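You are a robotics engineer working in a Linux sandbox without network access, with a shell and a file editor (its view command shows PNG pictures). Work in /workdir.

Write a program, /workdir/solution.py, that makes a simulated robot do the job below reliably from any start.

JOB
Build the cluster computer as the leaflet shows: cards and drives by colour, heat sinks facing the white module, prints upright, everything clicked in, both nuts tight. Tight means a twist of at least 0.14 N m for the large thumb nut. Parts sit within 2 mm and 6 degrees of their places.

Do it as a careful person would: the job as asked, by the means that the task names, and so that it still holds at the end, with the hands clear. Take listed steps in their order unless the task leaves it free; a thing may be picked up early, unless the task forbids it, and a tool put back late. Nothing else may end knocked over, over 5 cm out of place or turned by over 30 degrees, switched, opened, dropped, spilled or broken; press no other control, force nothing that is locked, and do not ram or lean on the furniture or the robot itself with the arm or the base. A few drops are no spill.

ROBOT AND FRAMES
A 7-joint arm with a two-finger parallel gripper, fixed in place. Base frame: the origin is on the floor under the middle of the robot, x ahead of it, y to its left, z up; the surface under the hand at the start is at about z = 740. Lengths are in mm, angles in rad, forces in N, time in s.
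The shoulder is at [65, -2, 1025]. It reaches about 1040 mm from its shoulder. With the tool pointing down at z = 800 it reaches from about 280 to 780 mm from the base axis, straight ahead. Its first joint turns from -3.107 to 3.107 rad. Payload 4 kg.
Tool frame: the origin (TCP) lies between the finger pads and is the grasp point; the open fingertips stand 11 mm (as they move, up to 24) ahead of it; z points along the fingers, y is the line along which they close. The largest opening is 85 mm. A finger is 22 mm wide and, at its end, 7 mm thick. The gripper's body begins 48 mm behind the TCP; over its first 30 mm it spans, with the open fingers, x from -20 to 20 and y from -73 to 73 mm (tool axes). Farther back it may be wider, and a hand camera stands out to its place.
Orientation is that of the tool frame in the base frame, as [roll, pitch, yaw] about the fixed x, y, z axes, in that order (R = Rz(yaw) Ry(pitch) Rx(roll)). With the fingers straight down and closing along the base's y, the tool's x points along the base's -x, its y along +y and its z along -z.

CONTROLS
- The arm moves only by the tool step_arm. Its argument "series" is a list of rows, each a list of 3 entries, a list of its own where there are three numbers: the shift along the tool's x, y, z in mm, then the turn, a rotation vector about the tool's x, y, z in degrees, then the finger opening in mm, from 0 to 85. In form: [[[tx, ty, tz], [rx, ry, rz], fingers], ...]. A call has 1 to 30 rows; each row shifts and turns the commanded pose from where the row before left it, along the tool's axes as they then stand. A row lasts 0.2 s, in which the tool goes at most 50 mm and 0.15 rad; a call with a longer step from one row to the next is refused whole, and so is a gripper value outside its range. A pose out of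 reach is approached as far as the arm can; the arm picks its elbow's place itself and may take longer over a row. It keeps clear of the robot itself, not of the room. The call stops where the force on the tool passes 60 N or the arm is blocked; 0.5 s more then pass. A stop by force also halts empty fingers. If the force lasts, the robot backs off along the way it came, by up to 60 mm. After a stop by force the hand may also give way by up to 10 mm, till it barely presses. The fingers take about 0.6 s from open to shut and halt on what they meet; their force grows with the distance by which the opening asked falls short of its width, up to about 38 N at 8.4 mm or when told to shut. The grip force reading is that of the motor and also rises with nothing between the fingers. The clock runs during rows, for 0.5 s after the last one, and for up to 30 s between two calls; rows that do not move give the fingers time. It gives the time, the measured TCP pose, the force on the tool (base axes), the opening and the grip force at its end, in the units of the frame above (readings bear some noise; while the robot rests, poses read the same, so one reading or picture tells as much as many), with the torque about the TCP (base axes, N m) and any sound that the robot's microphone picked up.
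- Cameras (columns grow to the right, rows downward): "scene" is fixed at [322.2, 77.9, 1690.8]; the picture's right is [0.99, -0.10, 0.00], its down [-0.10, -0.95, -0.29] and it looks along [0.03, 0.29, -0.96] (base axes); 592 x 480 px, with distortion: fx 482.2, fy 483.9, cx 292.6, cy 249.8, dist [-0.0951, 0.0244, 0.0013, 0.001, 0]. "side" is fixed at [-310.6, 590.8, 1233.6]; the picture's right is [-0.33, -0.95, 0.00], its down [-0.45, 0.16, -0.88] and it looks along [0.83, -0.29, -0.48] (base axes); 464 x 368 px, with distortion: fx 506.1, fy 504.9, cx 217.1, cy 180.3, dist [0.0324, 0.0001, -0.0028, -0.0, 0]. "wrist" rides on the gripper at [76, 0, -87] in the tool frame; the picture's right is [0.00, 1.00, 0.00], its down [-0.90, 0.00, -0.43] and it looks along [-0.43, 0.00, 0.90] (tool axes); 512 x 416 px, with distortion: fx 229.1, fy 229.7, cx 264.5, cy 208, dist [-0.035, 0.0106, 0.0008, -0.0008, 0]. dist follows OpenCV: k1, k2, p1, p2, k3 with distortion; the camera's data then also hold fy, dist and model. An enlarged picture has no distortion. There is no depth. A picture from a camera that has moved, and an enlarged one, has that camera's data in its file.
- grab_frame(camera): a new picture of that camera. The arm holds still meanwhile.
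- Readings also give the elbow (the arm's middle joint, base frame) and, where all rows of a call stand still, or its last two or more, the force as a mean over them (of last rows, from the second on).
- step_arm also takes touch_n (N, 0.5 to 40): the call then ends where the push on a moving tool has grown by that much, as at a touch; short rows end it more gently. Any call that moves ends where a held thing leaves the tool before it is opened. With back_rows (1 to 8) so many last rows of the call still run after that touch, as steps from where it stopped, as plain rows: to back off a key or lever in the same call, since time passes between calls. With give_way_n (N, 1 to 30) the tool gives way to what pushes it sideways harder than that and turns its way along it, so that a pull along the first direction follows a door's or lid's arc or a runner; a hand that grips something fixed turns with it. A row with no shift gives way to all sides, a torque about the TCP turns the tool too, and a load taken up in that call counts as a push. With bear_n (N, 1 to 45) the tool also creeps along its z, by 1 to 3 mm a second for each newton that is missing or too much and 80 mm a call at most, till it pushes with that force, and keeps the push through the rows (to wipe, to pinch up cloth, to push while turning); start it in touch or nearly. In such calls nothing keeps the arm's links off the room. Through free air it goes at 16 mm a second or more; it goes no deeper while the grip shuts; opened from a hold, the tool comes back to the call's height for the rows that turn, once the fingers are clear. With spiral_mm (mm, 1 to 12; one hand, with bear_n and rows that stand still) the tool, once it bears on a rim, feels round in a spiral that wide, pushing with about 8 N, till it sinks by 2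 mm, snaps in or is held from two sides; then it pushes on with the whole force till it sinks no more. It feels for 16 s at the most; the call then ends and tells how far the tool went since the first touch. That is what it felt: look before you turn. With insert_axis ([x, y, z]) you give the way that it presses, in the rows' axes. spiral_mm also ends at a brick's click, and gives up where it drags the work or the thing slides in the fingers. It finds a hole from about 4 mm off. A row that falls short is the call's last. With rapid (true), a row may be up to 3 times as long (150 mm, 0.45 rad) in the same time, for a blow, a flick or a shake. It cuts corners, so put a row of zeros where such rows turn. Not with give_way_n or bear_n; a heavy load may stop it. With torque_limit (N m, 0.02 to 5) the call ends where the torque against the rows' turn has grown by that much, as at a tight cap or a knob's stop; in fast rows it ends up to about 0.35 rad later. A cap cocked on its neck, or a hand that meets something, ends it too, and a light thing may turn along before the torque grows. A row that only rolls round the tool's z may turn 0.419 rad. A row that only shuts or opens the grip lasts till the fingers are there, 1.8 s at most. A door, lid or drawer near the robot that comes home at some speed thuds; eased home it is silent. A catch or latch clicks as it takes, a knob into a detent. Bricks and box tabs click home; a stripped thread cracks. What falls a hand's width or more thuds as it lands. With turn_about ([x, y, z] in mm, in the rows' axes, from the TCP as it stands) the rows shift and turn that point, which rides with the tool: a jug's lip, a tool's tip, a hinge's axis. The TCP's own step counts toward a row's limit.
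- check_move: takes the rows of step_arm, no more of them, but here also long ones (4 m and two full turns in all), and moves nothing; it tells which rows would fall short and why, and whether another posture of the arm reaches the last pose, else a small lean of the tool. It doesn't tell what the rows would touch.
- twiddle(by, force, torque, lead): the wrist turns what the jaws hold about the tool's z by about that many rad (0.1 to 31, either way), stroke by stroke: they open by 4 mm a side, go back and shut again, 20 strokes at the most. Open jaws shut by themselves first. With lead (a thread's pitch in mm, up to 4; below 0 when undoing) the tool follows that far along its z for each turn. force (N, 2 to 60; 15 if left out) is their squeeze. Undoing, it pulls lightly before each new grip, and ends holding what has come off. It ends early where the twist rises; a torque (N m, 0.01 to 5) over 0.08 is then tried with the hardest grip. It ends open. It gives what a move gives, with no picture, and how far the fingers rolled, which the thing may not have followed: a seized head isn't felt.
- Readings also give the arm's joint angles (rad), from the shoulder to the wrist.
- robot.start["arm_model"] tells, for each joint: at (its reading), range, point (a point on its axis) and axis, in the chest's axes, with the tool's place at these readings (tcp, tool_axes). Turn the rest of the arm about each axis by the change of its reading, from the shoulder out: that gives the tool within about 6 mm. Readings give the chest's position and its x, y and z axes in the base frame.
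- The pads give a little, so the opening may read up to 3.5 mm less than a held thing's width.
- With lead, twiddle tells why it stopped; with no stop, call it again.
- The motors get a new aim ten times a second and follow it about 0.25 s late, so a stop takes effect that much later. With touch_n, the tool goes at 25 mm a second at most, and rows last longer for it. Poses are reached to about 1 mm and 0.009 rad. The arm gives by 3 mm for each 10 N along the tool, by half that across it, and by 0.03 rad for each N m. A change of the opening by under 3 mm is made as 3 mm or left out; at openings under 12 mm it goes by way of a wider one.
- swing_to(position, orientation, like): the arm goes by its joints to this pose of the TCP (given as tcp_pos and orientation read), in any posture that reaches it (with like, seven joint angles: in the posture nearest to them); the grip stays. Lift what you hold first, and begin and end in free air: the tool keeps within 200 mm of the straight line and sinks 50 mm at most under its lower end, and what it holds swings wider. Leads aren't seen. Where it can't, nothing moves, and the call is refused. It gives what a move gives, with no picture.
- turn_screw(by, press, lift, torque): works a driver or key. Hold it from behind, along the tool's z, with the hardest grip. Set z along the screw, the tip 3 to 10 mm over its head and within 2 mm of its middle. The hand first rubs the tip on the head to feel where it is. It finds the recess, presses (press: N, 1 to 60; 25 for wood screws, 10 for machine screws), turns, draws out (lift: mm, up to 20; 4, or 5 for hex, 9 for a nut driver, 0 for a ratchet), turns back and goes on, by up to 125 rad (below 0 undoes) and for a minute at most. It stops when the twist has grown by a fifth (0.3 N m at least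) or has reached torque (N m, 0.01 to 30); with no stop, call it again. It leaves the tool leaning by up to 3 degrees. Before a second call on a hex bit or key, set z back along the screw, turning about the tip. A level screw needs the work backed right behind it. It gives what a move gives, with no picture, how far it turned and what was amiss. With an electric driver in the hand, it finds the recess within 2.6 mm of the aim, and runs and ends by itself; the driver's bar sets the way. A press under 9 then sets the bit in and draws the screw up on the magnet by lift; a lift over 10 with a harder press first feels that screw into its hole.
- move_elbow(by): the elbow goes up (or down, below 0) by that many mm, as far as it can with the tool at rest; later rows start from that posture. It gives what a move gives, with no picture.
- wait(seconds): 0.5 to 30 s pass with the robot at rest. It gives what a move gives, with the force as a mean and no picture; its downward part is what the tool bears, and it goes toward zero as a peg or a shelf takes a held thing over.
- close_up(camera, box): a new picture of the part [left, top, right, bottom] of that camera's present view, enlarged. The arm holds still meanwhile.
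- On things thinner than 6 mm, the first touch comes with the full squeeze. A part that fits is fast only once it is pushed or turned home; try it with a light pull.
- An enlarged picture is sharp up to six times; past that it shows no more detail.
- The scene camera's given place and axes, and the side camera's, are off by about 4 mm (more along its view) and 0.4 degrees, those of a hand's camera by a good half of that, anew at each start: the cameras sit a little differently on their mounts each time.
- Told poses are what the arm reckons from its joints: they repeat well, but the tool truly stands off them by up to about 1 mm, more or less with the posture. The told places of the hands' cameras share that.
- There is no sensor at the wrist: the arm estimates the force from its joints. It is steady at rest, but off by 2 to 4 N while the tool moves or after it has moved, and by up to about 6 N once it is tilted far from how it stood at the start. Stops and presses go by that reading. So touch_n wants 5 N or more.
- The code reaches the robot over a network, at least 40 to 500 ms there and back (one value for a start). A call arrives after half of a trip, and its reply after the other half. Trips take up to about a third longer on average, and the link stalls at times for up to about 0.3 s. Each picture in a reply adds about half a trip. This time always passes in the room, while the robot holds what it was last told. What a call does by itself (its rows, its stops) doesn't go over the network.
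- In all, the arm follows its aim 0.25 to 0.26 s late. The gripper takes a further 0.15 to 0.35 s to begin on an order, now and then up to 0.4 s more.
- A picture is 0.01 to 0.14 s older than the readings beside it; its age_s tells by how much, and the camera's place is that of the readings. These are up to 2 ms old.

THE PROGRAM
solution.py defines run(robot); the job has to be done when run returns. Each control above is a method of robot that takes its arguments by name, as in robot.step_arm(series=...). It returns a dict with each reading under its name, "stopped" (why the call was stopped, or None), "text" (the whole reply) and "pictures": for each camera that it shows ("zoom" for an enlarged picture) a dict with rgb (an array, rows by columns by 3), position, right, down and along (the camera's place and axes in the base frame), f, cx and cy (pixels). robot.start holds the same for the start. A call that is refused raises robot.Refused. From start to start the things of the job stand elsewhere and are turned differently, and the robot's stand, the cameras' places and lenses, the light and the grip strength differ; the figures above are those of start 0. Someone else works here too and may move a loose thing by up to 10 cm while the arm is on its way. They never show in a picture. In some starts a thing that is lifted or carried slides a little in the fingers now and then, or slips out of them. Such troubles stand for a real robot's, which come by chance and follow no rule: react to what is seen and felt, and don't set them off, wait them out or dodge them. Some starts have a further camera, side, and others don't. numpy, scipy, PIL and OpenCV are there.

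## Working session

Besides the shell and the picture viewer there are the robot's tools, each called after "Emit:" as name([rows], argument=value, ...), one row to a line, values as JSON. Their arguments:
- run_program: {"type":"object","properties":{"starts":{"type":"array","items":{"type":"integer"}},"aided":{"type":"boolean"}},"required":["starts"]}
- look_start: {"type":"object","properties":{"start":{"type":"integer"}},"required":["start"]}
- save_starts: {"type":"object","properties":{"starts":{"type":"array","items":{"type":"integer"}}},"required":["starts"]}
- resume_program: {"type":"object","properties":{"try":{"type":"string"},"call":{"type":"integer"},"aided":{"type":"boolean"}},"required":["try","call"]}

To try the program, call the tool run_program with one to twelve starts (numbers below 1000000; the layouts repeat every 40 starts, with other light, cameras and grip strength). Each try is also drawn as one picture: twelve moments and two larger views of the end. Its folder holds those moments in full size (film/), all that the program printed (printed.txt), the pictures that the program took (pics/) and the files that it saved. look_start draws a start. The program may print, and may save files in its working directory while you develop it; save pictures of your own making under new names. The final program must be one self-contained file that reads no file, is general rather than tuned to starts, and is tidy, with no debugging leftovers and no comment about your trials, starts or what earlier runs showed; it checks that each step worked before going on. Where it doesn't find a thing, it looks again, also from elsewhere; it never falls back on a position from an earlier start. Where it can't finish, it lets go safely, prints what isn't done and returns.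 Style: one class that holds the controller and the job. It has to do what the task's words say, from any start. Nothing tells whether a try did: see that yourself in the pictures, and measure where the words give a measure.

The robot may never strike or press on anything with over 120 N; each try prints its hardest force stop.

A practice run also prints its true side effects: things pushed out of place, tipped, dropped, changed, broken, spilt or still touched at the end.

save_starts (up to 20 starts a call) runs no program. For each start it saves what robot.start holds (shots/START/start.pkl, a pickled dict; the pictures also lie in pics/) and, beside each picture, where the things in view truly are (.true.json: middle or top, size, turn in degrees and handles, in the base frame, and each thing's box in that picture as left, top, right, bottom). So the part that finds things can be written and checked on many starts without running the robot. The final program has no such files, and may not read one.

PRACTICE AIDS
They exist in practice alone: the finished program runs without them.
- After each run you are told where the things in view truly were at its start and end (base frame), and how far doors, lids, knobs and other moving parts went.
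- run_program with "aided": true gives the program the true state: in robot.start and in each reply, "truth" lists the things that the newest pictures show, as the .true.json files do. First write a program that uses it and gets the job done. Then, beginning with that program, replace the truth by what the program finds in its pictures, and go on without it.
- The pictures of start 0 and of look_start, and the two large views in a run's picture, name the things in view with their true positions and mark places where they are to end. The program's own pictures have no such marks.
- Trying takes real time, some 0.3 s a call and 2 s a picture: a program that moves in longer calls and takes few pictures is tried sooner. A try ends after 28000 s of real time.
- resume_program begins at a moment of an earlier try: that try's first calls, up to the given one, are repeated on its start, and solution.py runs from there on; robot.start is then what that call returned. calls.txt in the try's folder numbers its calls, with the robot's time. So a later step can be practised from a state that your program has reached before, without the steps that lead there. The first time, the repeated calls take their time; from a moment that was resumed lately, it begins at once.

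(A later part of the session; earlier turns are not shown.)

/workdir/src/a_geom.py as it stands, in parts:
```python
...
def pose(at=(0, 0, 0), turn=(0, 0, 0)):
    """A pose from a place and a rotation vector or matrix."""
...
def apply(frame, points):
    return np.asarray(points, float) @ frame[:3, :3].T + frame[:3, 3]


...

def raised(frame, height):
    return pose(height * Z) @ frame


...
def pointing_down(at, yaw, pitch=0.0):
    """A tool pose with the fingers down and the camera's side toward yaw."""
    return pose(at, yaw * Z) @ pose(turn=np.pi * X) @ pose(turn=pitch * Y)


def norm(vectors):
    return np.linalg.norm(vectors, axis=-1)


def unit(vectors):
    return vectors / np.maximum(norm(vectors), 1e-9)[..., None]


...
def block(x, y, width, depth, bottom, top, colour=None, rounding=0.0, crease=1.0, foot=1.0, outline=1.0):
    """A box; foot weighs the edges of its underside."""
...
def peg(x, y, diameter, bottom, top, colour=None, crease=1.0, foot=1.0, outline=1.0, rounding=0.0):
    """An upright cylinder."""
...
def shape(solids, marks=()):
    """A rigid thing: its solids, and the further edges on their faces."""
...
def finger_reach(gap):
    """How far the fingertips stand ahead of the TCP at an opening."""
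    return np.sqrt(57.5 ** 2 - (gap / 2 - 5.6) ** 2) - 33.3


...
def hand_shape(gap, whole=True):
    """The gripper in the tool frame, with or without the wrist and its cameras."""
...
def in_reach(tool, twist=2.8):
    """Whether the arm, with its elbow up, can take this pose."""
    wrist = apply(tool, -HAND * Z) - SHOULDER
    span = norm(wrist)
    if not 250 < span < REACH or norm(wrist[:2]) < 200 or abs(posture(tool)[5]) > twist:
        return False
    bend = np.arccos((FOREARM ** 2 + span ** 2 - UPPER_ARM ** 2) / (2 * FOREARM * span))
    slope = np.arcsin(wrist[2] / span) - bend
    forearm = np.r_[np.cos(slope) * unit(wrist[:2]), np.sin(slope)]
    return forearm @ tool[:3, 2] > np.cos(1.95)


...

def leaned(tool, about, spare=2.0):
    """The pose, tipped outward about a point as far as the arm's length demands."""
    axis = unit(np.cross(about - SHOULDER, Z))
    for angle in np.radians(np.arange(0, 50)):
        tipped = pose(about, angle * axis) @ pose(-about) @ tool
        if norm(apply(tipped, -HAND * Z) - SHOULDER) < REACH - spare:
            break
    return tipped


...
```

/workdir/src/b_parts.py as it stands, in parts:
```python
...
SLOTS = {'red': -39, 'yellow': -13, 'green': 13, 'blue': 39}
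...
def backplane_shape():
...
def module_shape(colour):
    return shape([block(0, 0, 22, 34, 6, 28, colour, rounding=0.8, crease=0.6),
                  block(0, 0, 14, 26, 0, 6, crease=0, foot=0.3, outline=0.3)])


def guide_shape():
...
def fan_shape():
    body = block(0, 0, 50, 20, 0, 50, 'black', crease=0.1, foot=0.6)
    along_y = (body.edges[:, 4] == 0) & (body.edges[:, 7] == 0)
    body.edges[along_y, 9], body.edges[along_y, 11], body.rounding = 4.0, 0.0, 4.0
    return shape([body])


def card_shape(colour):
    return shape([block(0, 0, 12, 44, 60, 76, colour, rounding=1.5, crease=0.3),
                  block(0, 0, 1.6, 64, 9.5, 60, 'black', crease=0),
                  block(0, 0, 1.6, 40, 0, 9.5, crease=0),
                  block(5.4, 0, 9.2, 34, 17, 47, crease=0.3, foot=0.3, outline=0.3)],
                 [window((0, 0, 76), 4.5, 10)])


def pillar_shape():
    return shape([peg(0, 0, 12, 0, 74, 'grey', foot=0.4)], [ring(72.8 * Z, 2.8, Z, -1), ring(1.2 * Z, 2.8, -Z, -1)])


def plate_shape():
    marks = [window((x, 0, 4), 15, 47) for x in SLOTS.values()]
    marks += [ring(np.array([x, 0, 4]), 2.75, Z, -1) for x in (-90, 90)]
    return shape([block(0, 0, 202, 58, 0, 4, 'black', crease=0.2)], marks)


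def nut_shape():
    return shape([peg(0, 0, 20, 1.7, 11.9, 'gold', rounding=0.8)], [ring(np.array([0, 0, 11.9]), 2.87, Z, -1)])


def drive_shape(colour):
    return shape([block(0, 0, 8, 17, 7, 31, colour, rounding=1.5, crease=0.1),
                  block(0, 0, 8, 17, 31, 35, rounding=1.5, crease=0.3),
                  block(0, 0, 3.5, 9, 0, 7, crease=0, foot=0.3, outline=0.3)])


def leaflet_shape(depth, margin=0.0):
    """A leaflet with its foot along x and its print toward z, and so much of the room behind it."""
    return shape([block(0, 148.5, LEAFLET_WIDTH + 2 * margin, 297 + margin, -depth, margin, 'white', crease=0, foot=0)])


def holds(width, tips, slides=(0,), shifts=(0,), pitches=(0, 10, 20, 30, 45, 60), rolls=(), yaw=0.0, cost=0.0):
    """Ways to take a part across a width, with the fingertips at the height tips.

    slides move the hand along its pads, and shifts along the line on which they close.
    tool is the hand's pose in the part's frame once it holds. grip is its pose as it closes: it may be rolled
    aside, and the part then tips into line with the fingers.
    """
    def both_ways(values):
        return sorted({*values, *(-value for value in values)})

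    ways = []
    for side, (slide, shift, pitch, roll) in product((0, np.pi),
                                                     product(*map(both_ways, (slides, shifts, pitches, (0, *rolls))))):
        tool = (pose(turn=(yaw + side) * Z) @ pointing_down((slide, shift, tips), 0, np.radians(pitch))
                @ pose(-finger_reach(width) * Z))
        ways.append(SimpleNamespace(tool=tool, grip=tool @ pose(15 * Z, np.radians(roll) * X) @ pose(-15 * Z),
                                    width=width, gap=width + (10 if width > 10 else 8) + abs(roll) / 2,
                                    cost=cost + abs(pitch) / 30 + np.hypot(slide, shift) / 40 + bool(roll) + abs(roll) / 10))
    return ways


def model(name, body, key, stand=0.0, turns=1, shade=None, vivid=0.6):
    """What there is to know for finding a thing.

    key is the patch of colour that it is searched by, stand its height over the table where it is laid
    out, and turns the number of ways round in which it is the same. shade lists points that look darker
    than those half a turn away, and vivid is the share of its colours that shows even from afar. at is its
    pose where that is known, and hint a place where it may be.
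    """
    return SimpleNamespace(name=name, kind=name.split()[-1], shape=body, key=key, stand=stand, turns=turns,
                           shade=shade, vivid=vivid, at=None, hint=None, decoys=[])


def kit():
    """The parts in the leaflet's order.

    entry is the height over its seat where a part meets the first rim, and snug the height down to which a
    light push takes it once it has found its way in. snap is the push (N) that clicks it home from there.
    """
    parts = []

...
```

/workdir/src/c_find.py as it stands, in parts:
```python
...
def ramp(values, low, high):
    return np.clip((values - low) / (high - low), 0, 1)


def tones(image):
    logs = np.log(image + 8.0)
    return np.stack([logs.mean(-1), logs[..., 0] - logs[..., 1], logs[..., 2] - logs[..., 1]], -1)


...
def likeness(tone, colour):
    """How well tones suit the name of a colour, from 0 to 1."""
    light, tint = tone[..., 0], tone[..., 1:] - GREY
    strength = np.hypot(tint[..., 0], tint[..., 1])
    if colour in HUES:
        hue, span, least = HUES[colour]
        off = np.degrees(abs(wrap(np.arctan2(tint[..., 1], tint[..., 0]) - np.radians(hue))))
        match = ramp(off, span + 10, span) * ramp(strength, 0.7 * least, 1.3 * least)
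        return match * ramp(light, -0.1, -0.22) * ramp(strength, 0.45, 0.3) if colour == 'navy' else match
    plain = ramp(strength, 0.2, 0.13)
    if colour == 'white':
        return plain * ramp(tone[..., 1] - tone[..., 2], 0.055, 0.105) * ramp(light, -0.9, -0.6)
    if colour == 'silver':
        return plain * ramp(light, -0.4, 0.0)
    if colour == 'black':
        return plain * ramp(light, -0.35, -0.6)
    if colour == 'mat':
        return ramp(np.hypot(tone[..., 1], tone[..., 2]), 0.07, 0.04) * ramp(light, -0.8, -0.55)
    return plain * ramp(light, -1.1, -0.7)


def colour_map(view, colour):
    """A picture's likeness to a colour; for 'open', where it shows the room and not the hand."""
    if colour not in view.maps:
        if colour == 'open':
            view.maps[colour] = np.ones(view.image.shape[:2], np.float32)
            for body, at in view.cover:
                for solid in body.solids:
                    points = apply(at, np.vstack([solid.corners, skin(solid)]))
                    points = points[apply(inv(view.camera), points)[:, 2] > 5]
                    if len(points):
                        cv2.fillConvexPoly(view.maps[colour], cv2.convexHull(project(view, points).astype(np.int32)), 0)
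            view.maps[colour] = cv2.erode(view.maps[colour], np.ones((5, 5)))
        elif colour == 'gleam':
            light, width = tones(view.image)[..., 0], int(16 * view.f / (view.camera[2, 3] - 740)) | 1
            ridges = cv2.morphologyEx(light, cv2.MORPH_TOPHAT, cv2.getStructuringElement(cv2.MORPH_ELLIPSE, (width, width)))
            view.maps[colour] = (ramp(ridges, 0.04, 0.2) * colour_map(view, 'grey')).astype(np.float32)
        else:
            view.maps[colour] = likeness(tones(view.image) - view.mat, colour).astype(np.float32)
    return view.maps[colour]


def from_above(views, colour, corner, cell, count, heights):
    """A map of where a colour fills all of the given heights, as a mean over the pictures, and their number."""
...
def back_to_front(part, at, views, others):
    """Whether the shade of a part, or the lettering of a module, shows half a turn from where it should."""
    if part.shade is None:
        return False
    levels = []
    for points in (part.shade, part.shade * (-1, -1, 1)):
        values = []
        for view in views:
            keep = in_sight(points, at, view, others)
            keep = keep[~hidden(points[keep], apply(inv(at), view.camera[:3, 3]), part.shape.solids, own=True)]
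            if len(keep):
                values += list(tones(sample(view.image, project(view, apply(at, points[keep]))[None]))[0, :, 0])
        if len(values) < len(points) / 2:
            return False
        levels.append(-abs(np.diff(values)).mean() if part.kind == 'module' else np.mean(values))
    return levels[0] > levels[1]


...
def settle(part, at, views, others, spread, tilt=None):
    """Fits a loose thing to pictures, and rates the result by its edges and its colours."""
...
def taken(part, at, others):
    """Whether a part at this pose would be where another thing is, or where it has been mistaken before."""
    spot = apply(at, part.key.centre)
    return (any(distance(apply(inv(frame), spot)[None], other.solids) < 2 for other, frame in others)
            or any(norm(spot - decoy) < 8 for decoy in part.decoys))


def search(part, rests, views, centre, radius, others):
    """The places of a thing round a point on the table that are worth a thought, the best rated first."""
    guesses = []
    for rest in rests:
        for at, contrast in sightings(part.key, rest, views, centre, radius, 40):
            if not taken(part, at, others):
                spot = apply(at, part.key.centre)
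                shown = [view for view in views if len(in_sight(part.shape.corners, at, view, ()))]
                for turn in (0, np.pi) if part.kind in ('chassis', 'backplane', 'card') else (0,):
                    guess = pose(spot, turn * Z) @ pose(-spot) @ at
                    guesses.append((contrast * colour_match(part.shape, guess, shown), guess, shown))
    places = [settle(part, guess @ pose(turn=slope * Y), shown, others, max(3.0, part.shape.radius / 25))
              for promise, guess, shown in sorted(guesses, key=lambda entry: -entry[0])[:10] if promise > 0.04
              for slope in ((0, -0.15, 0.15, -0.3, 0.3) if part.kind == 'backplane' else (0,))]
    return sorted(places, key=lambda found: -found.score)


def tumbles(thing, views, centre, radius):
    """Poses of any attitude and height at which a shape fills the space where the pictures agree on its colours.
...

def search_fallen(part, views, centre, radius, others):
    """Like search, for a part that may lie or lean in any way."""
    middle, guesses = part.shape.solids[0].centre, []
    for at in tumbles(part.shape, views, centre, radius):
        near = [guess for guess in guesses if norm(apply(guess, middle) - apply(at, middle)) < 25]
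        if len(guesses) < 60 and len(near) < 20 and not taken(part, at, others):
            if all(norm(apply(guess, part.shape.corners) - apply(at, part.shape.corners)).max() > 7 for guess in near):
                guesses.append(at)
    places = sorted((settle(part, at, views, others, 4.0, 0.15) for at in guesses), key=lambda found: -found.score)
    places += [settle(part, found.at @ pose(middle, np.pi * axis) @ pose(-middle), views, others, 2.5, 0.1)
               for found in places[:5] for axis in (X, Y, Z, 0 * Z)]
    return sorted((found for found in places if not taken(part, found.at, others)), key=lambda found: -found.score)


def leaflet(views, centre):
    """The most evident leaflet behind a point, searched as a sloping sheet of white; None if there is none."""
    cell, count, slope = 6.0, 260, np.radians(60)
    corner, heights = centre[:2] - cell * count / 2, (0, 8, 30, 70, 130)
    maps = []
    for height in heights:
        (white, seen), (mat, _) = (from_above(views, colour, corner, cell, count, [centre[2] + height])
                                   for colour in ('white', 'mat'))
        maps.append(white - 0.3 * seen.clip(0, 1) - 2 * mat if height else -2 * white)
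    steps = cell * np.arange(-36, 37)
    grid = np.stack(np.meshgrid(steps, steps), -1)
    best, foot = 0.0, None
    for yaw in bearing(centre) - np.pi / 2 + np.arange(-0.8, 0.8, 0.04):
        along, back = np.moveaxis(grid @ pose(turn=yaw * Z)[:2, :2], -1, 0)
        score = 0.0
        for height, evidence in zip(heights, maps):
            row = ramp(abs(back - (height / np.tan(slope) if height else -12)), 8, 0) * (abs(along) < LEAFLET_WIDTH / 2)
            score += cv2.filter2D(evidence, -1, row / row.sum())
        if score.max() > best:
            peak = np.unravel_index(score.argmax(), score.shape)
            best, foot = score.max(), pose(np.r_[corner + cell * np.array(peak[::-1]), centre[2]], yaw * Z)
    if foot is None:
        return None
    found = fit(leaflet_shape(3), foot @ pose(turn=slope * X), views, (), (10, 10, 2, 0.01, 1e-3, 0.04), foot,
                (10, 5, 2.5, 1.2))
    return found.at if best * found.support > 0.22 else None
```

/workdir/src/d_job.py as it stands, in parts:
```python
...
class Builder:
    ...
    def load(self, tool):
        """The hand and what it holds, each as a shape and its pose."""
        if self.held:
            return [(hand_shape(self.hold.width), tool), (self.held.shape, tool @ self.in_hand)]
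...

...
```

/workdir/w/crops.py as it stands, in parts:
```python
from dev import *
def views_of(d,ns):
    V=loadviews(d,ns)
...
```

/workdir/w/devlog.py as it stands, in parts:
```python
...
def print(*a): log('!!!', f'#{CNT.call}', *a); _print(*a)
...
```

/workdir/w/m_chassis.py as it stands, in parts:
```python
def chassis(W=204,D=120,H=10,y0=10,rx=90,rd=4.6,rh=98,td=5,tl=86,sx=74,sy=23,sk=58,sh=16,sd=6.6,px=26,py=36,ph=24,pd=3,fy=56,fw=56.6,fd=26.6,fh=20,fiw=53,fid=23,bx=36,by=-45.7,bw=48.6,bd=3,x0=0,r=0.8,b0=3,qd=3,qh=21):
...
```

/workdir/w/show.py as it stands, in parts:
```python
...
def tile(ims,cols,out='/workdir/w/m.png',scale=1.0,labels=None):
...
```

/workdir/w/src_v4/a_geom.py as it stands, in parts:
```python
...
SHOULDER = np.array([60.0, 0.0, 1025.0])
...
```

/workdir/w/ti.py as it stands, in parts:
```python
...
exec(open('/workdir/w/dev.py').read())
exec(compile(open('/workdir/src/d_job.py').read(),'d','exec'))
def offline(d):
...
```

View /workdir/start0/pics/000_scene.png

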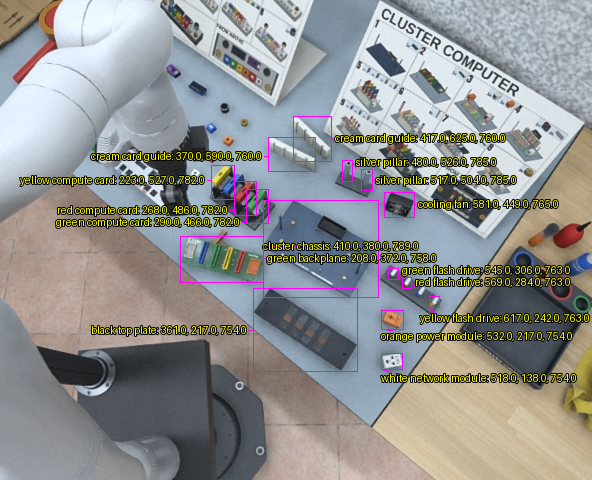

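View /workdir/w/m.png

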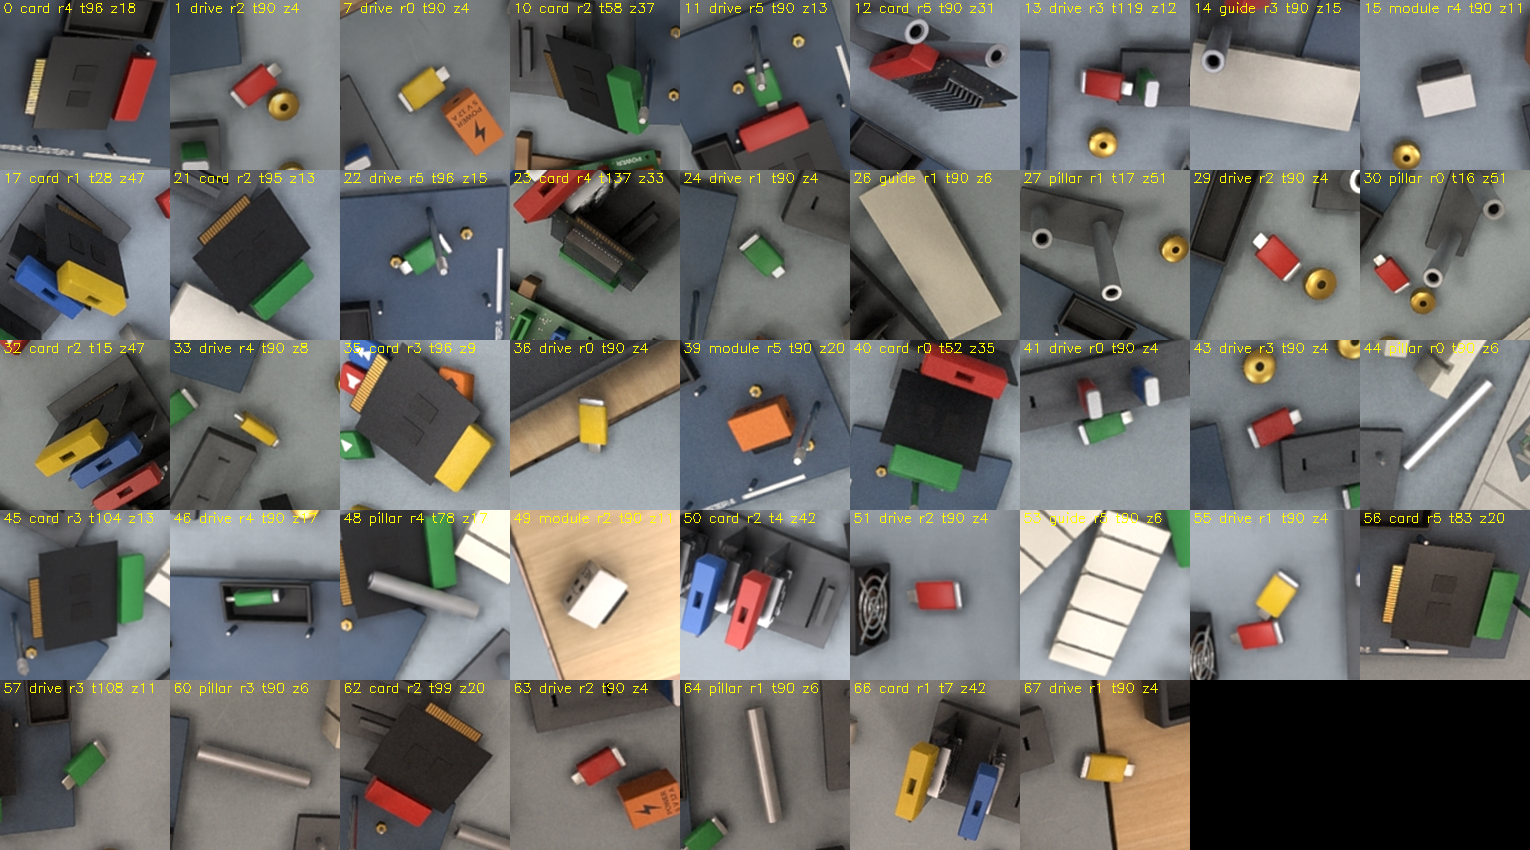

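```bash
cd /workdir/w; cat > t9.py <<'EOF'
from crops import *
import re
ims=[];L=[]
for d in ['025_start294','025_start301']:
    log=open(f'/workdir/runs/{d}/log.txt').read()
    for name in ('5 fan','13 nut','3 guide','1 white'):
        seg=log.split('===== '+name)[1].split('=====')[0]
        ns=[int(x) for x in re.findall(r'(?:confirm|feel) pic(\d+)',seg)]
        for n in (ns[0],ns[2]):
            v=views_of(d,[n])[0]; im=v.rgb; s=300/max(im.shape[:2]); ims.append(cv2.resize(np.clip(im*1.4,0,255).astype(np.uint8),None,fx=s,fy=s,interpolation=cv2.INTER_AREA)); L.append(f'{name} {n}')
tile(ims,4,labels=L)
EOF
python3 t9.py; python3 -c "
import json;t=json.load(open('/workdir/shots/0/pics/000_scene.true.json'));t=t['things'] if isinstance(t,dict) else t
for x in t:
    if 'fan' in x['name'] or 'guide' in x['name']: print(x)"; grep -n "def loadviews" -A12 dev.py
```

```text
{'name': 'cream card guide', 'centre': [370.0, 590.0, 760.0], 'size': [108.0, 12.0, 41.0], 'yaw': -34.0, 'tilt': 0, 'foot_top_z': [740.0, 781.0], 'box': [268, 137, 315, 171]}
{'name': 'cream card guide', 'centre': [417.0, 625.0, 760.0], 'size': [108.0, 12.0, 41.0], 'yaw': -53.0, 'tilt': 0, 'foot_top_z': [740.0, 781.0], 'box': [293, 116, 331, 161]}
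{'name': 'cooling fan', 'centre': [581.0, 449.0, 765.0], 'size': [50.0, 20.0, 50.0], 'yaw': 153.0, 'tilt': 0, 'foot_top_z': [740.0, 790.0], 'box': [384, 192, 414, 217]}
80:def loadviews(d,ns=None):
81-    out=[]
82-    for f in sorted(glob.glob(f'/workdir/runs/{d}/views/*.pkl')):
83-        if ns is not None and int(f[-7:-4]) not in ns: continue
84-        v=SimpleNamespace(**pickle.load(open(f,'rb'))); v.image=cv2.GaussianBlur(v.rgb.astype(np.float32),(0,0),1.0); v.cover=[(hand_shape(round(min(v.gap,85)),False),v.tool)]
85-        out.append(v)
86-    return out
87-from lay import things
88-def truth_parts(start):
89-    P=kit(); ch=None
90-    for t in things(start%40):
91-        at=pose(np.r_[t['centre'][:2],t['foot_top_z'][0]],np.radians(t['yaw'])*Z); n=t['name'].split()
92-        if n[-1]=='chassis': ch=at@pose(-10*Y); continue
```

View /workdir/w/m.png

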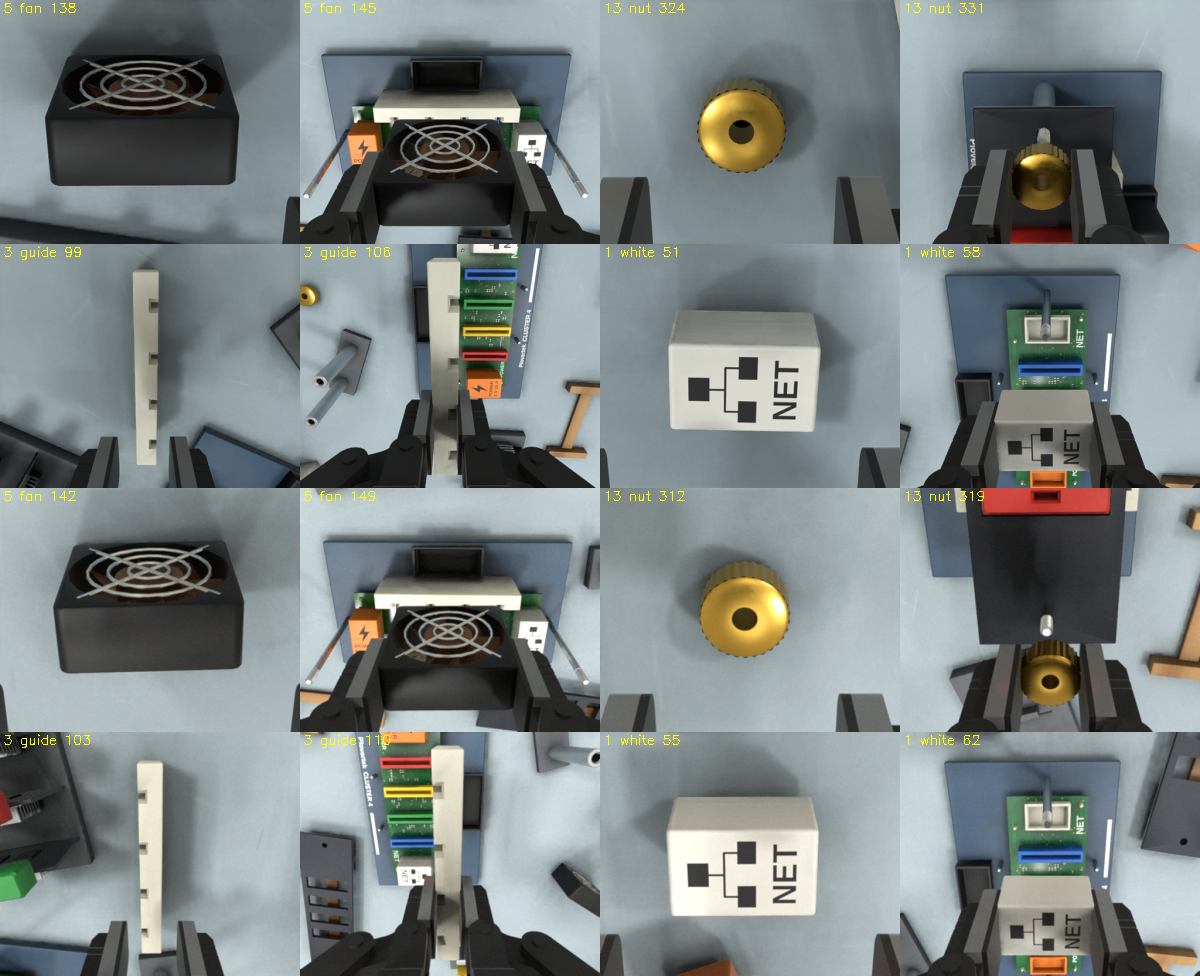

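```bash
cd /workdir/w; cat > t10.py <<'EOF'
from crops import *
import re
ims=[];L=[]
for d in sorted(glob.glob('/workdir/runs/025_*'))[:8]:
    d=d.split('/')[-1]
    log=open(f'/workdir/runs/{d}/log.txt').read()
    a=int(re.findall(r'#(\d+)',log.split('survey\n')[1])[0]); V=views_of(d,range(a,a+40))[:12]
    lf=views_of(d,range(a+30,a+40))[0].leaflets
    for v in V: v.cover+=[(leaflet_shape(130,3),x) for x in lf]
    c=V[0].chassis[:3,3]; cell=2.5; n=360; corner=c[:2]-cell*n/2
    for v in V:
        t=tones(v.image)-v.mat
        v.maps['bare']=(ramp(np.hypot(t[...,1],t[...,2]),0.07,0.04)*ramp(t[...,0],-0.5,-0.3)).astype(np.float32)
        for k,nm in enumerate('rgb'): v.maps[nm]=v.image[...,k]/255
    m,seen=from_above(V,'bare',corner,cell,n,[c[2]])
    rgb=np.stack([from_above(V,nm,corner,cell,n,[c[2]])[0] for nm in 'rgb'],-1)
    free=(m>0.4).astype(np.uint8); D=cv2.distanceTransform(free,cv2.DIST_L2,5)*cell
    im=np.clip(rgb*330,0,255).astype(np.uint8); im[free==0]=(im[free==0]*0.6+np.array([100,0,0])).astype(np.uint8)
    G=corner+cell*np.stack(np.meshgrid(np.arange(n),np.arange(n)),-1); R=norm(G-SHOULDER[:2])
    for r in (350,650): im[abs(R-r)<1.5]=(255,255,0)
    S=np.minimum(D,80)-np.maximum(abs(R-500)-100,0)/2; txt=''
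    for k in range(3):
        p=np.unravel_index(S.argmax(),S.shape); cv2.circle(im,(int(p[1]),int(p[0])),int(D[p]/cell),(0,255,0),1); txt+=f' {D[p]:.0f}'; S[norm(G-G[p])<100]=-99
    ims.append(im[::-1]); L.append(d[-3:]+txt)
tile(ims,4,labels=L)
EOF
python3 t10.py
```

```text
(no output)
```

View /workdir/w/m.png

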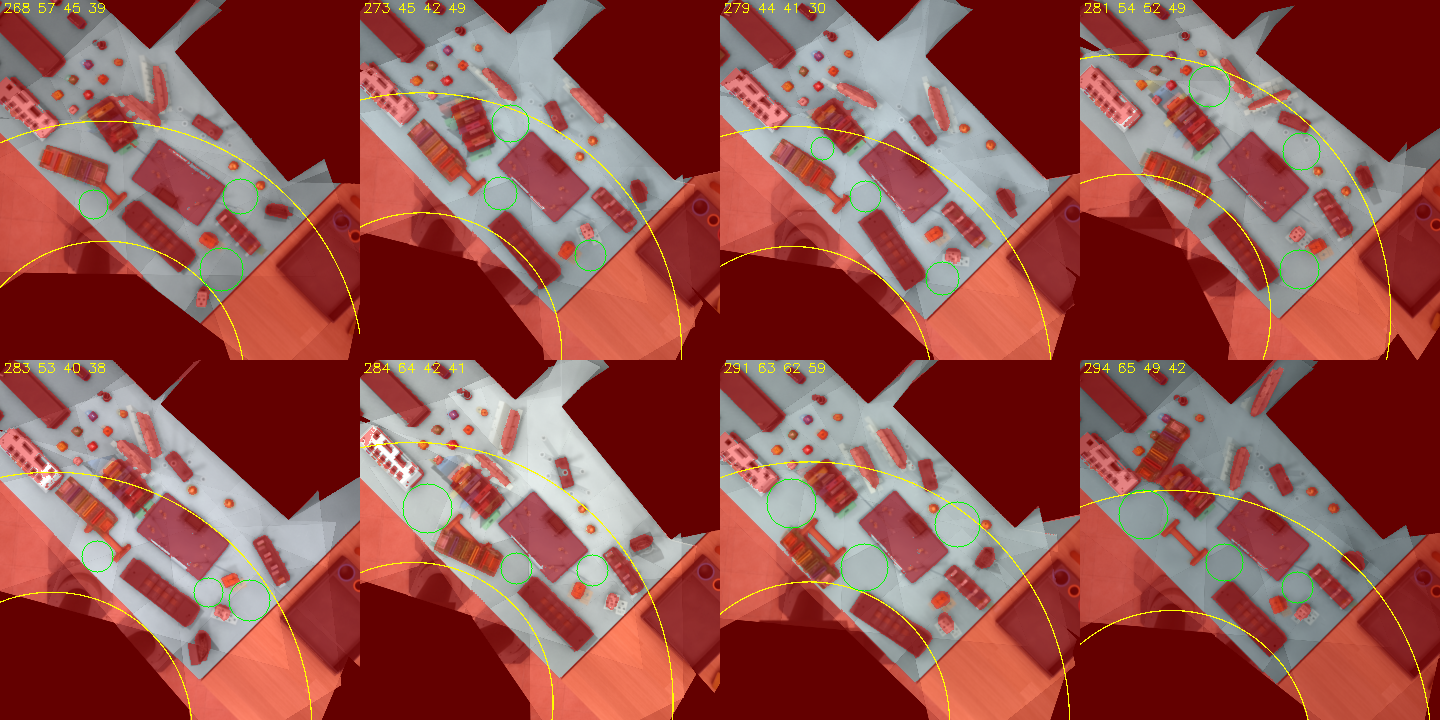

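```bash
cd /workdir; cp -r src w/src_v5; python3 - <<'EOF'
import re
def sub(f, old, new, n=1):
    s=open(f).read(); assert s.count(old)>=1, (f, old[:60]); assert n!=1 or s.count(old)==1, ('multi', old[:60]); open(f,'w').write(s.replace(old,new))
A,B,C,D=['src/'+x for x in ('a_geom.py','b_parts.py','c_find.py','d_job.py')]
sub(A,'''def raised(frame, height):''','''def about(point, turn):
    """A turn about a point."""
    return pose(point, turn) @ pose(-np.asarray(point))


def raised(frame, height):''')
sub(A,'''def leaned(tool, about, spare=2.0):
    """The pose, tipped outward about a point as far as the arm's length demands."""
    axis = unit(np.cross(about - SHOULDER, Z))
    for angle in np.radians(np.arange(0, 50)):
        tipped = pose(about, angle * axis) @ pose(-about) @ tool''','''def leaned(tool, point, spare=2.0):
    """The pose, tipped outward about a point as far as the arm's length demands."""
    axis = unit(np.cross(point - SHOULDER, Z))
    for angle in np.radians(np.arange(0, 50)):
        tipped = about(point, angle * axis) @ tool''')
sub(A,'''    """Whether the arm, with its elbow up, can take this pose."""
    wrist''','''    """Whether the arm, with its elbow up, can take this pose."""
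    if tool[2, 2] > -0.4:
        return False
    wrist''')

# ---- parts
s=open(B).read()
i=s.index('def holds(')
s=s[:i]+'''def holds(width, tips, slides=(0,), shifts=(0,), pitches=(0, 10, 20, 30, 45, 60), rolls=(), yaw=0.0, cost=0.0):
    """Ways to take a standing part across a width, with the fingertips at the height tips.

    slides move the hand along its pads, and shifts along the line on which they close.
    tool is the hand's pose in the part's frame once it holds. grip is its pose as it closes: it may be rolled
    aside, and the part then tips into line with the fingers.
    """
    def both_ways(values):
        return sorted({*values, *(-value for value in values)})

    ways = []
    for side, slide, shift, pitch, roll in product((0, np.pi), *map(both_ways, (slides, shifts, pitches, (0, *rolls)))):
        tool = (pose(turn=(yaw + side) * Z) @ pointing_down((slide, shift, tips), 0, np.radians(pitch))
                @ pose(-finger_reach(width) * Z))
        ways.append(SimpleNamespace(tool=tool, grip=tool @ about(15 * Z, np.radians(roll) * X), rolled=bool(roll),
                                    width=width, gap=width + (10 if width > 10 else 8) + abs(roll) / 2,
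                                    cost=cost + abs(pitch) / 30 + np.hypot(slide, shift) / 40 + bool(roll) + abs(roll) / 10))
    return ways


def pinches(width, points, closing=Y, pitches=range(0, 360, 15), cost=0.0):
    """Ways to take a part from any side, with one of the given points between the pads.

    The point lies deep between them, at their end, or, for a part that lies low, in one of their corners.
    """
    bites = ((0, 10, 0.0), (0, 3, 0.4), (5.5, 4, 0.6), (-5.5, 4, 0.6), (7, 2.5, 1.0), (-7, 2.5, 1.0))
    ways = []
    for point, side, pitch, (aside, depth, risk) in product(points, (0, np.pi), pitches, bites):
        tool = (pose(point, np.pi / 2 * np.cross(Y, closing)) @ pointing_down((0, 0, 0), side, np.radians(pitch))
                @ pose((aside, 0, depth - finger_reach(width))))
        ways.append(SimpleNamespace(tool=tool, grip=tool, rolled=False, width=width, gap=width + 10, cost=cost + risk))
    return ways


def model(name, body, key, stand=0.0, turns=1, flips=(), shade=None, vivid=0.6):
    """What there is to know for finding a thing.

    key is the patch of colour that it is searched by, and stand its height over the table where it is laid
    out. It is the same in so many turns about the upright, and after the flips about its middle. shade lists
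    points that look darker than those half a turn away, and vivid is the share of its colours that shows
    even from afar. at is its pose where that is known, and hint a place where it may be; upset tells that
    it may no longer stand as it was laid out.
    """
    return SimpleNamespace(name=name, kind=name.split()[-1], shape=body, key=key, stand=stand, turns=turns,
                           flips=flips, shade=shade, vivid=vivid, at=None, hint=None, upset=False, decoys=[])


def kit():
    """The parts in the leaflet's order.

    entry is the height over its seat where a part meets the first rim, and snug the height down to which a
    light push takes it once it has found its way in. snap is the push (N) that clicks it home from there.
    It is built in with one of its holds; the spare ones only serve to set it down with one of its ups upward.
    """
    parts, slants = [], (-60, -45, -30, 30, 45, 60)

    def add(part, seat, entry, snug, ways, spare=(), ups=(), snap=0, turned=False):
        vars(part).update(seat=pose(seat, np.pi * turned * Z), entry=entry, snug=snug, holds=ways, spare=list(spare),
                          ups=ups, snap=snap, seated=False, done=False)
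        parts.append(part)

    body = backplane_shape()
    by_sockets = [way for pitch in (0, 10, 20, 30)
                  for way in holds(9, 3.5 + pitch / 8, shifts=(13, 39), pitches=(pitch,), yaw=np.pi / 2)
                  + holds(46, 3.5 + pitch / 8, (0, 26), pitches=(pitch,), cost=0.6)]
    add(model('backplane', body, body.solids[2], 11), (0, 0, 15.5), 7, 4, by_sockets, snap=32)

    text = np.array([(x, -9.5 + step * (-1) ** row, 28) for row, x in enumerate((-7.5, -6.5, -5.5, -4.5, 4.5, 5.5, 6.5, 7.5))
                     for step in np.arange(-4.5, 4.6, 0.75)])
    for colour, x in (('white', 67), ('orange', -67)):
        add(model(f'{colour} module', module_shape(colour), block(0, 0, 22, 34, 27, 28, colour), shade=text),
            (x, 0, 17.7), 6, 7.5, holds(34, 12, rolls=(8, 16)) + holds(22, 12, yaw=np.pi / 2, cost=1.0),
            pinches(34, [17 * Z]) + pinches(22, [17 * Z], X), (Z, X, -X, Y, -Y), snap=21)

    notches = np.array([(x + step, 4, 41) for x in SLOTS.values() for step in (-2, -1, 0, 1, 2)])
    for y in (36, -36):
        add(model('guide', guide_shape(), block(0, 0, 108, 12, 35, 41, 'white'), shade=notches),
            (0, y, 9.4), 13, 1.8, holds(12, 24, (0, 18, 36), rolls=(8, 16, 25, 35)),
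            pinches(12, [(x, 0, 24) for x in (-38, 38)]) + pinches(41, [(x, 0, 20.5) for x in (-38, 0, 38)], Z),
            (Z, X, -X, Y, -Y), turned=y > 0)

    add(model('fan', fan_shape(), block(0, 0, 48, 20, 44, 50, 'black'), 0, 2, np.pi / 2 * np.outer((-1, 1, 2), Y)),
        (0, 56, 9), 30, 1.8, holds(50, 28, rolls=(6, 12), yaw=np.pi / 2) + holds(20, 42, rolls=(8, 16), cost=3.0),
        pinches(50, [36 * Z], X) + pinches(50, [25 * Z], Z), (Z, Y, -Y))

    plain_side = np.array([(x, y, 47.5) for x in (-7, -8, -9) for y in range(-14, 15, 4)])
    for colour, x in SLOTS.items():
        body = card_shape(colour)
        add(model(f'{colour} card', body, body.solids[0], 4, shade=plain_side, vivid=0.5), (x, 0, 20.5), 21, 9,
            holds(44, 61.5, rolls=(3,)) + pinches(44, [70 * Z], Y, slants, 2.0),
            pinches(44, [70 * Z]) + pinches(12, [69 * Z], X) + pinches(64, [35 * Z], cost=0.5), (X, -X), snap=21)

    for x in (-90, 90):
        add(model('pillar', pillar_shape(), peg(0, 0, 5.6, 73, 74, 'black'), 8, 12, [np.pi * X]), (x, 0, 9.2), 89, 1.8,
            holds(12, 54), pinches(12, [60 * Z, 37 * Z, 14 * Z]), (Z, X))

    body = plate_shape()
    add(model('plate', body, body.solids[0], 12, 2, [np.pi * X]), (0, 0, 83.3), 15, 4,
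        holds(58, -5, (0, 26, 60), pitches=(0, 10, 20)) + holds(58, 0.7, (0, 26, 60), pitches=(0,), cost=2.0))

    for x in (-90, 90):
        body = nut_shape()
        add(model('nut', body, body.solids[0], 0, 12, [np.pi * X]), (x, 0, 87.3), 11, 7.5,
            holds(20, 2.5, pitches=(0,)) + holds(20, 5.5, pitches=(10, 20, 30), cost=1.0), pinches(20, [7 * Z]), (Z,))

    for colour, x in SLOTS.items():
        add(model(f'{colour} drive', drive_shape(colour), block(0, 0, 8, 17, 34, 35, 'silver'), 5, 2, vivid=0.35),
            (x, 0, 89), 8, 8, holds(17, 20, rolls=(3,)) + pinches(17, [23 * Z], Y, slants, 2.0),
            pinches(17, [21 * Z]) + pinches(8, [21 * Z], X) + pinches(35, [17.5 * Z], Z, cost=0.5), (X, -X), snap=17)
    return parts


def righted(part, at):
    """Of the poses in which a part is the same, the most upright one; a round one gets its y level."""
    upward = Z + 0.2 * unit(SHOULDER - at[:3, 3])
    at = max((at @ about(part.shape.middle, flip) for flip in [0 * Z, *part.flips]), key=lambda at: at[:3, 2] @ upward)
    if part.turns > 2 and at[2, 2] < 0.99:
        at = at @ pose(turn=np.arctan2(at[2, 1], at[2, 0]) * Z)
    return at


def resting(part, up):
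    """The pose of a part that rests over the origin with one of its axes upward."""
    turned = pose(turn=np.pi / 2 * np.cross(up, Z))
    return pose(-np.r_[apply(turned, part.shape.middle)[:2], apply(turned, part.shape.corners)[:, 2].min()]) @ turned
'''
open(B,'w').write(s)

# ---- finding
sub(C,"int(16 * view.f / (view.camera[2, 3] - 740)) | 1","int(16 * view.f / view.range) | 1")
sub(C,'''    if colour == 'mat':
        return ramp(np.hypot(tone[..., 1], tone[..., 2]), 0.07, 0.04) * ramp(light, -0.8, -0.55)''','''    if colour in ('mat', 'lit mat'):
        return ramp(np.hypot(tone[..., 1], tone[..., 2]), 0.07, 0.04) * ramp(light - 0.3 * (colour != 'mat'), -0.8, -0.55)''')
sub(C,'''    if part.shade is None:
        return False''','''    if part.shade is None or at[2, 2] < 0.8:
        return False''')
sub(C,"guess = pose(spot, turn * Z) @ pose(-spot) @ at","guess = about(spot, turn * Z) @ at")
s=open(C).read()
i=s.index('def search_fallen('); j=s.index('def leaflet(')
s=s[:i]+'''def search_fallen(part, views, centre, radius, others, starts=()):
    """Like search, for a part that may lie or lean in any way; starts are poses to try among the others."""
    middle, guesses = part.shape.middle, []
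    for at in tumbles(part.shape, views, centre, radius):
        near = [guess for guess in guesses if norm(apply(guess, middle) - apply(at, middle)) < 25]
        if len(guesses) < 50 and len(near) < 16 and not taken(part, at, others):
            if all(norm(apply(guess, part.shape.corners) - apply(at, part.shape.corners)).max() > 7 for guess in near):
                guesses.append(at)
    standing = search(part, [pose(part.stand * Z)], views, centre, radius, others)[:3]
    guesses += [found.at @ about(part.key.centre, 0.22 * np.array([np.cos(way), np.sin(way), 0]))
                for found in standing for way in np.arange(6) * np.pi / 3]
    places = [settle(part, righted(part, at), views, others, 4.0, 0.15) for at in guesses + list(starts)]
    places = sorted(places + standing, key=lambda found: -found.score)
    places += [settle(part, righted(part, found.at @ about(part.shape.solids[0].centre, np.pi * axis)), views, others, 2.5, 0.1)
               for found in places[:4] for axis in (X, Y, Z, 0 * Z)]
    places = [found for found in places if (part.ups or found.at[2, 2] > 0.5) and not taken(part, found.at, others)
              and apply(found.at, part.shape.corners)[:, 2].min() > centre[2] - 3]
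    return sorted(places, key=lambda found: -found.score)


def ground_map(views, centre, things):
    """A map of how high things stand round a point on the table, and the roomiest spots on the mat.

    Whatever is neither known nor bare mat is taken for a low thing.
    """
    cell, count = 4.0, 250
    corner = centre[:2] - cell * count / 2
    heights = np.where(from_above(views, 'lit mat', corner, cell, count, [centre[2]])[0] > 0.4, 0, 20).astype(np.float32)
    for body, at in things:
        for solid in body.solids:
            points = apply(at, solid.corners)
            outline = cv2.convexHull(np.rint((points[:, :2] - corner) / cell).astype(np.int32))
            heights = np.maximum(heights, cv2.fillConvexPoly(0 * heights, outline, points[:, 2].max() - centre[2]))
    places = corner + cell * np.stack(np.meshgrid(*[np.arange(count)] * 2), -1)
    room = cell * cv2.distanceTransform((heights == 0).astype(np.uint8), cv2.DIST_L2, 5)
    worth = room.clip(0, 70) - (abs(norm(places - SHOULDER[:2]) - 500) - 80).clip(0) / 3
    spots = []
    for _ in range(3):
        spots.append(np.r_[places[np.unravel_index(worth.argmax(), worth.shape)], centre[2]])
        worth[norm(places - spots[-1][:2]) < 90] = -np.inf
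    return SimpleNamespace(corner=corner, cell=cell, spots=spots, table=centre[2],
                           heights=cv2.dilate(heights, np.ones((3, 3))))


def crowding(ground, points):
    """How deep points reach into what stands on the table, all told."""
    cells = np.rint((points[:, :2] - ground.corner) / ground.cell).astype(int).clip(0, len(ground.heights) - 1)
    heights = ground.heights[cells[:, 1], cells[:, 0]]
    return ((heights + 8 - points[:, 2] + ground.table).clip(0) * (heights > 0)).sum()


'''+s[j:]
open(C,'w').write(s)
EOF
cd w; python3 - <<'EOF'
from dev import *
import time
t=time.time();P=kit();print(time.time()-t,[(p.name,len(p.holds),len(p.spare)) for p in P])
print(len(hand_shape(20).skin),len(hand_shape(20).corners))
T=pointing_down((400,300,800),0.5,0.6)
t=time.time()
for _ in range(1000): in_reach(T)
print(time.time()-t)
for p in P:
    for up in p.ups: assert np.allclose(resting(p,up)[:3,:3]@up,Z)
for c in (X,Y,Z): print(pinches(10,[Z],c)[0].tool[:3,1])
EOF
```

```text
1.5790765285491943 [('backplane', 98, 0), ('white module', 132, 576), ('orange module', 132, 576), ('guide', 990, 1440), ('guide', 990, 1440), ('fan', 220, 576), ('red card', 138, 864), ('yellow card', 138, 864), ('green card', 138, 864), ('blue card', 138, 864), ('pillar', 22, 864), ('pillar', 22, 864), ('plate', 60, 0), ('nut', 14, 288), ('nut', 14, 288), ('red drive', 138, 864), ('yellow drive', 138, 864), ('green drive', 138, 864), ('blue drive', 138, 864)]
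1956 240
0.11476588249206543
[-1. -0.  0.]
[ 0. -1.  0.]
[ 0. -0. -1.]
```

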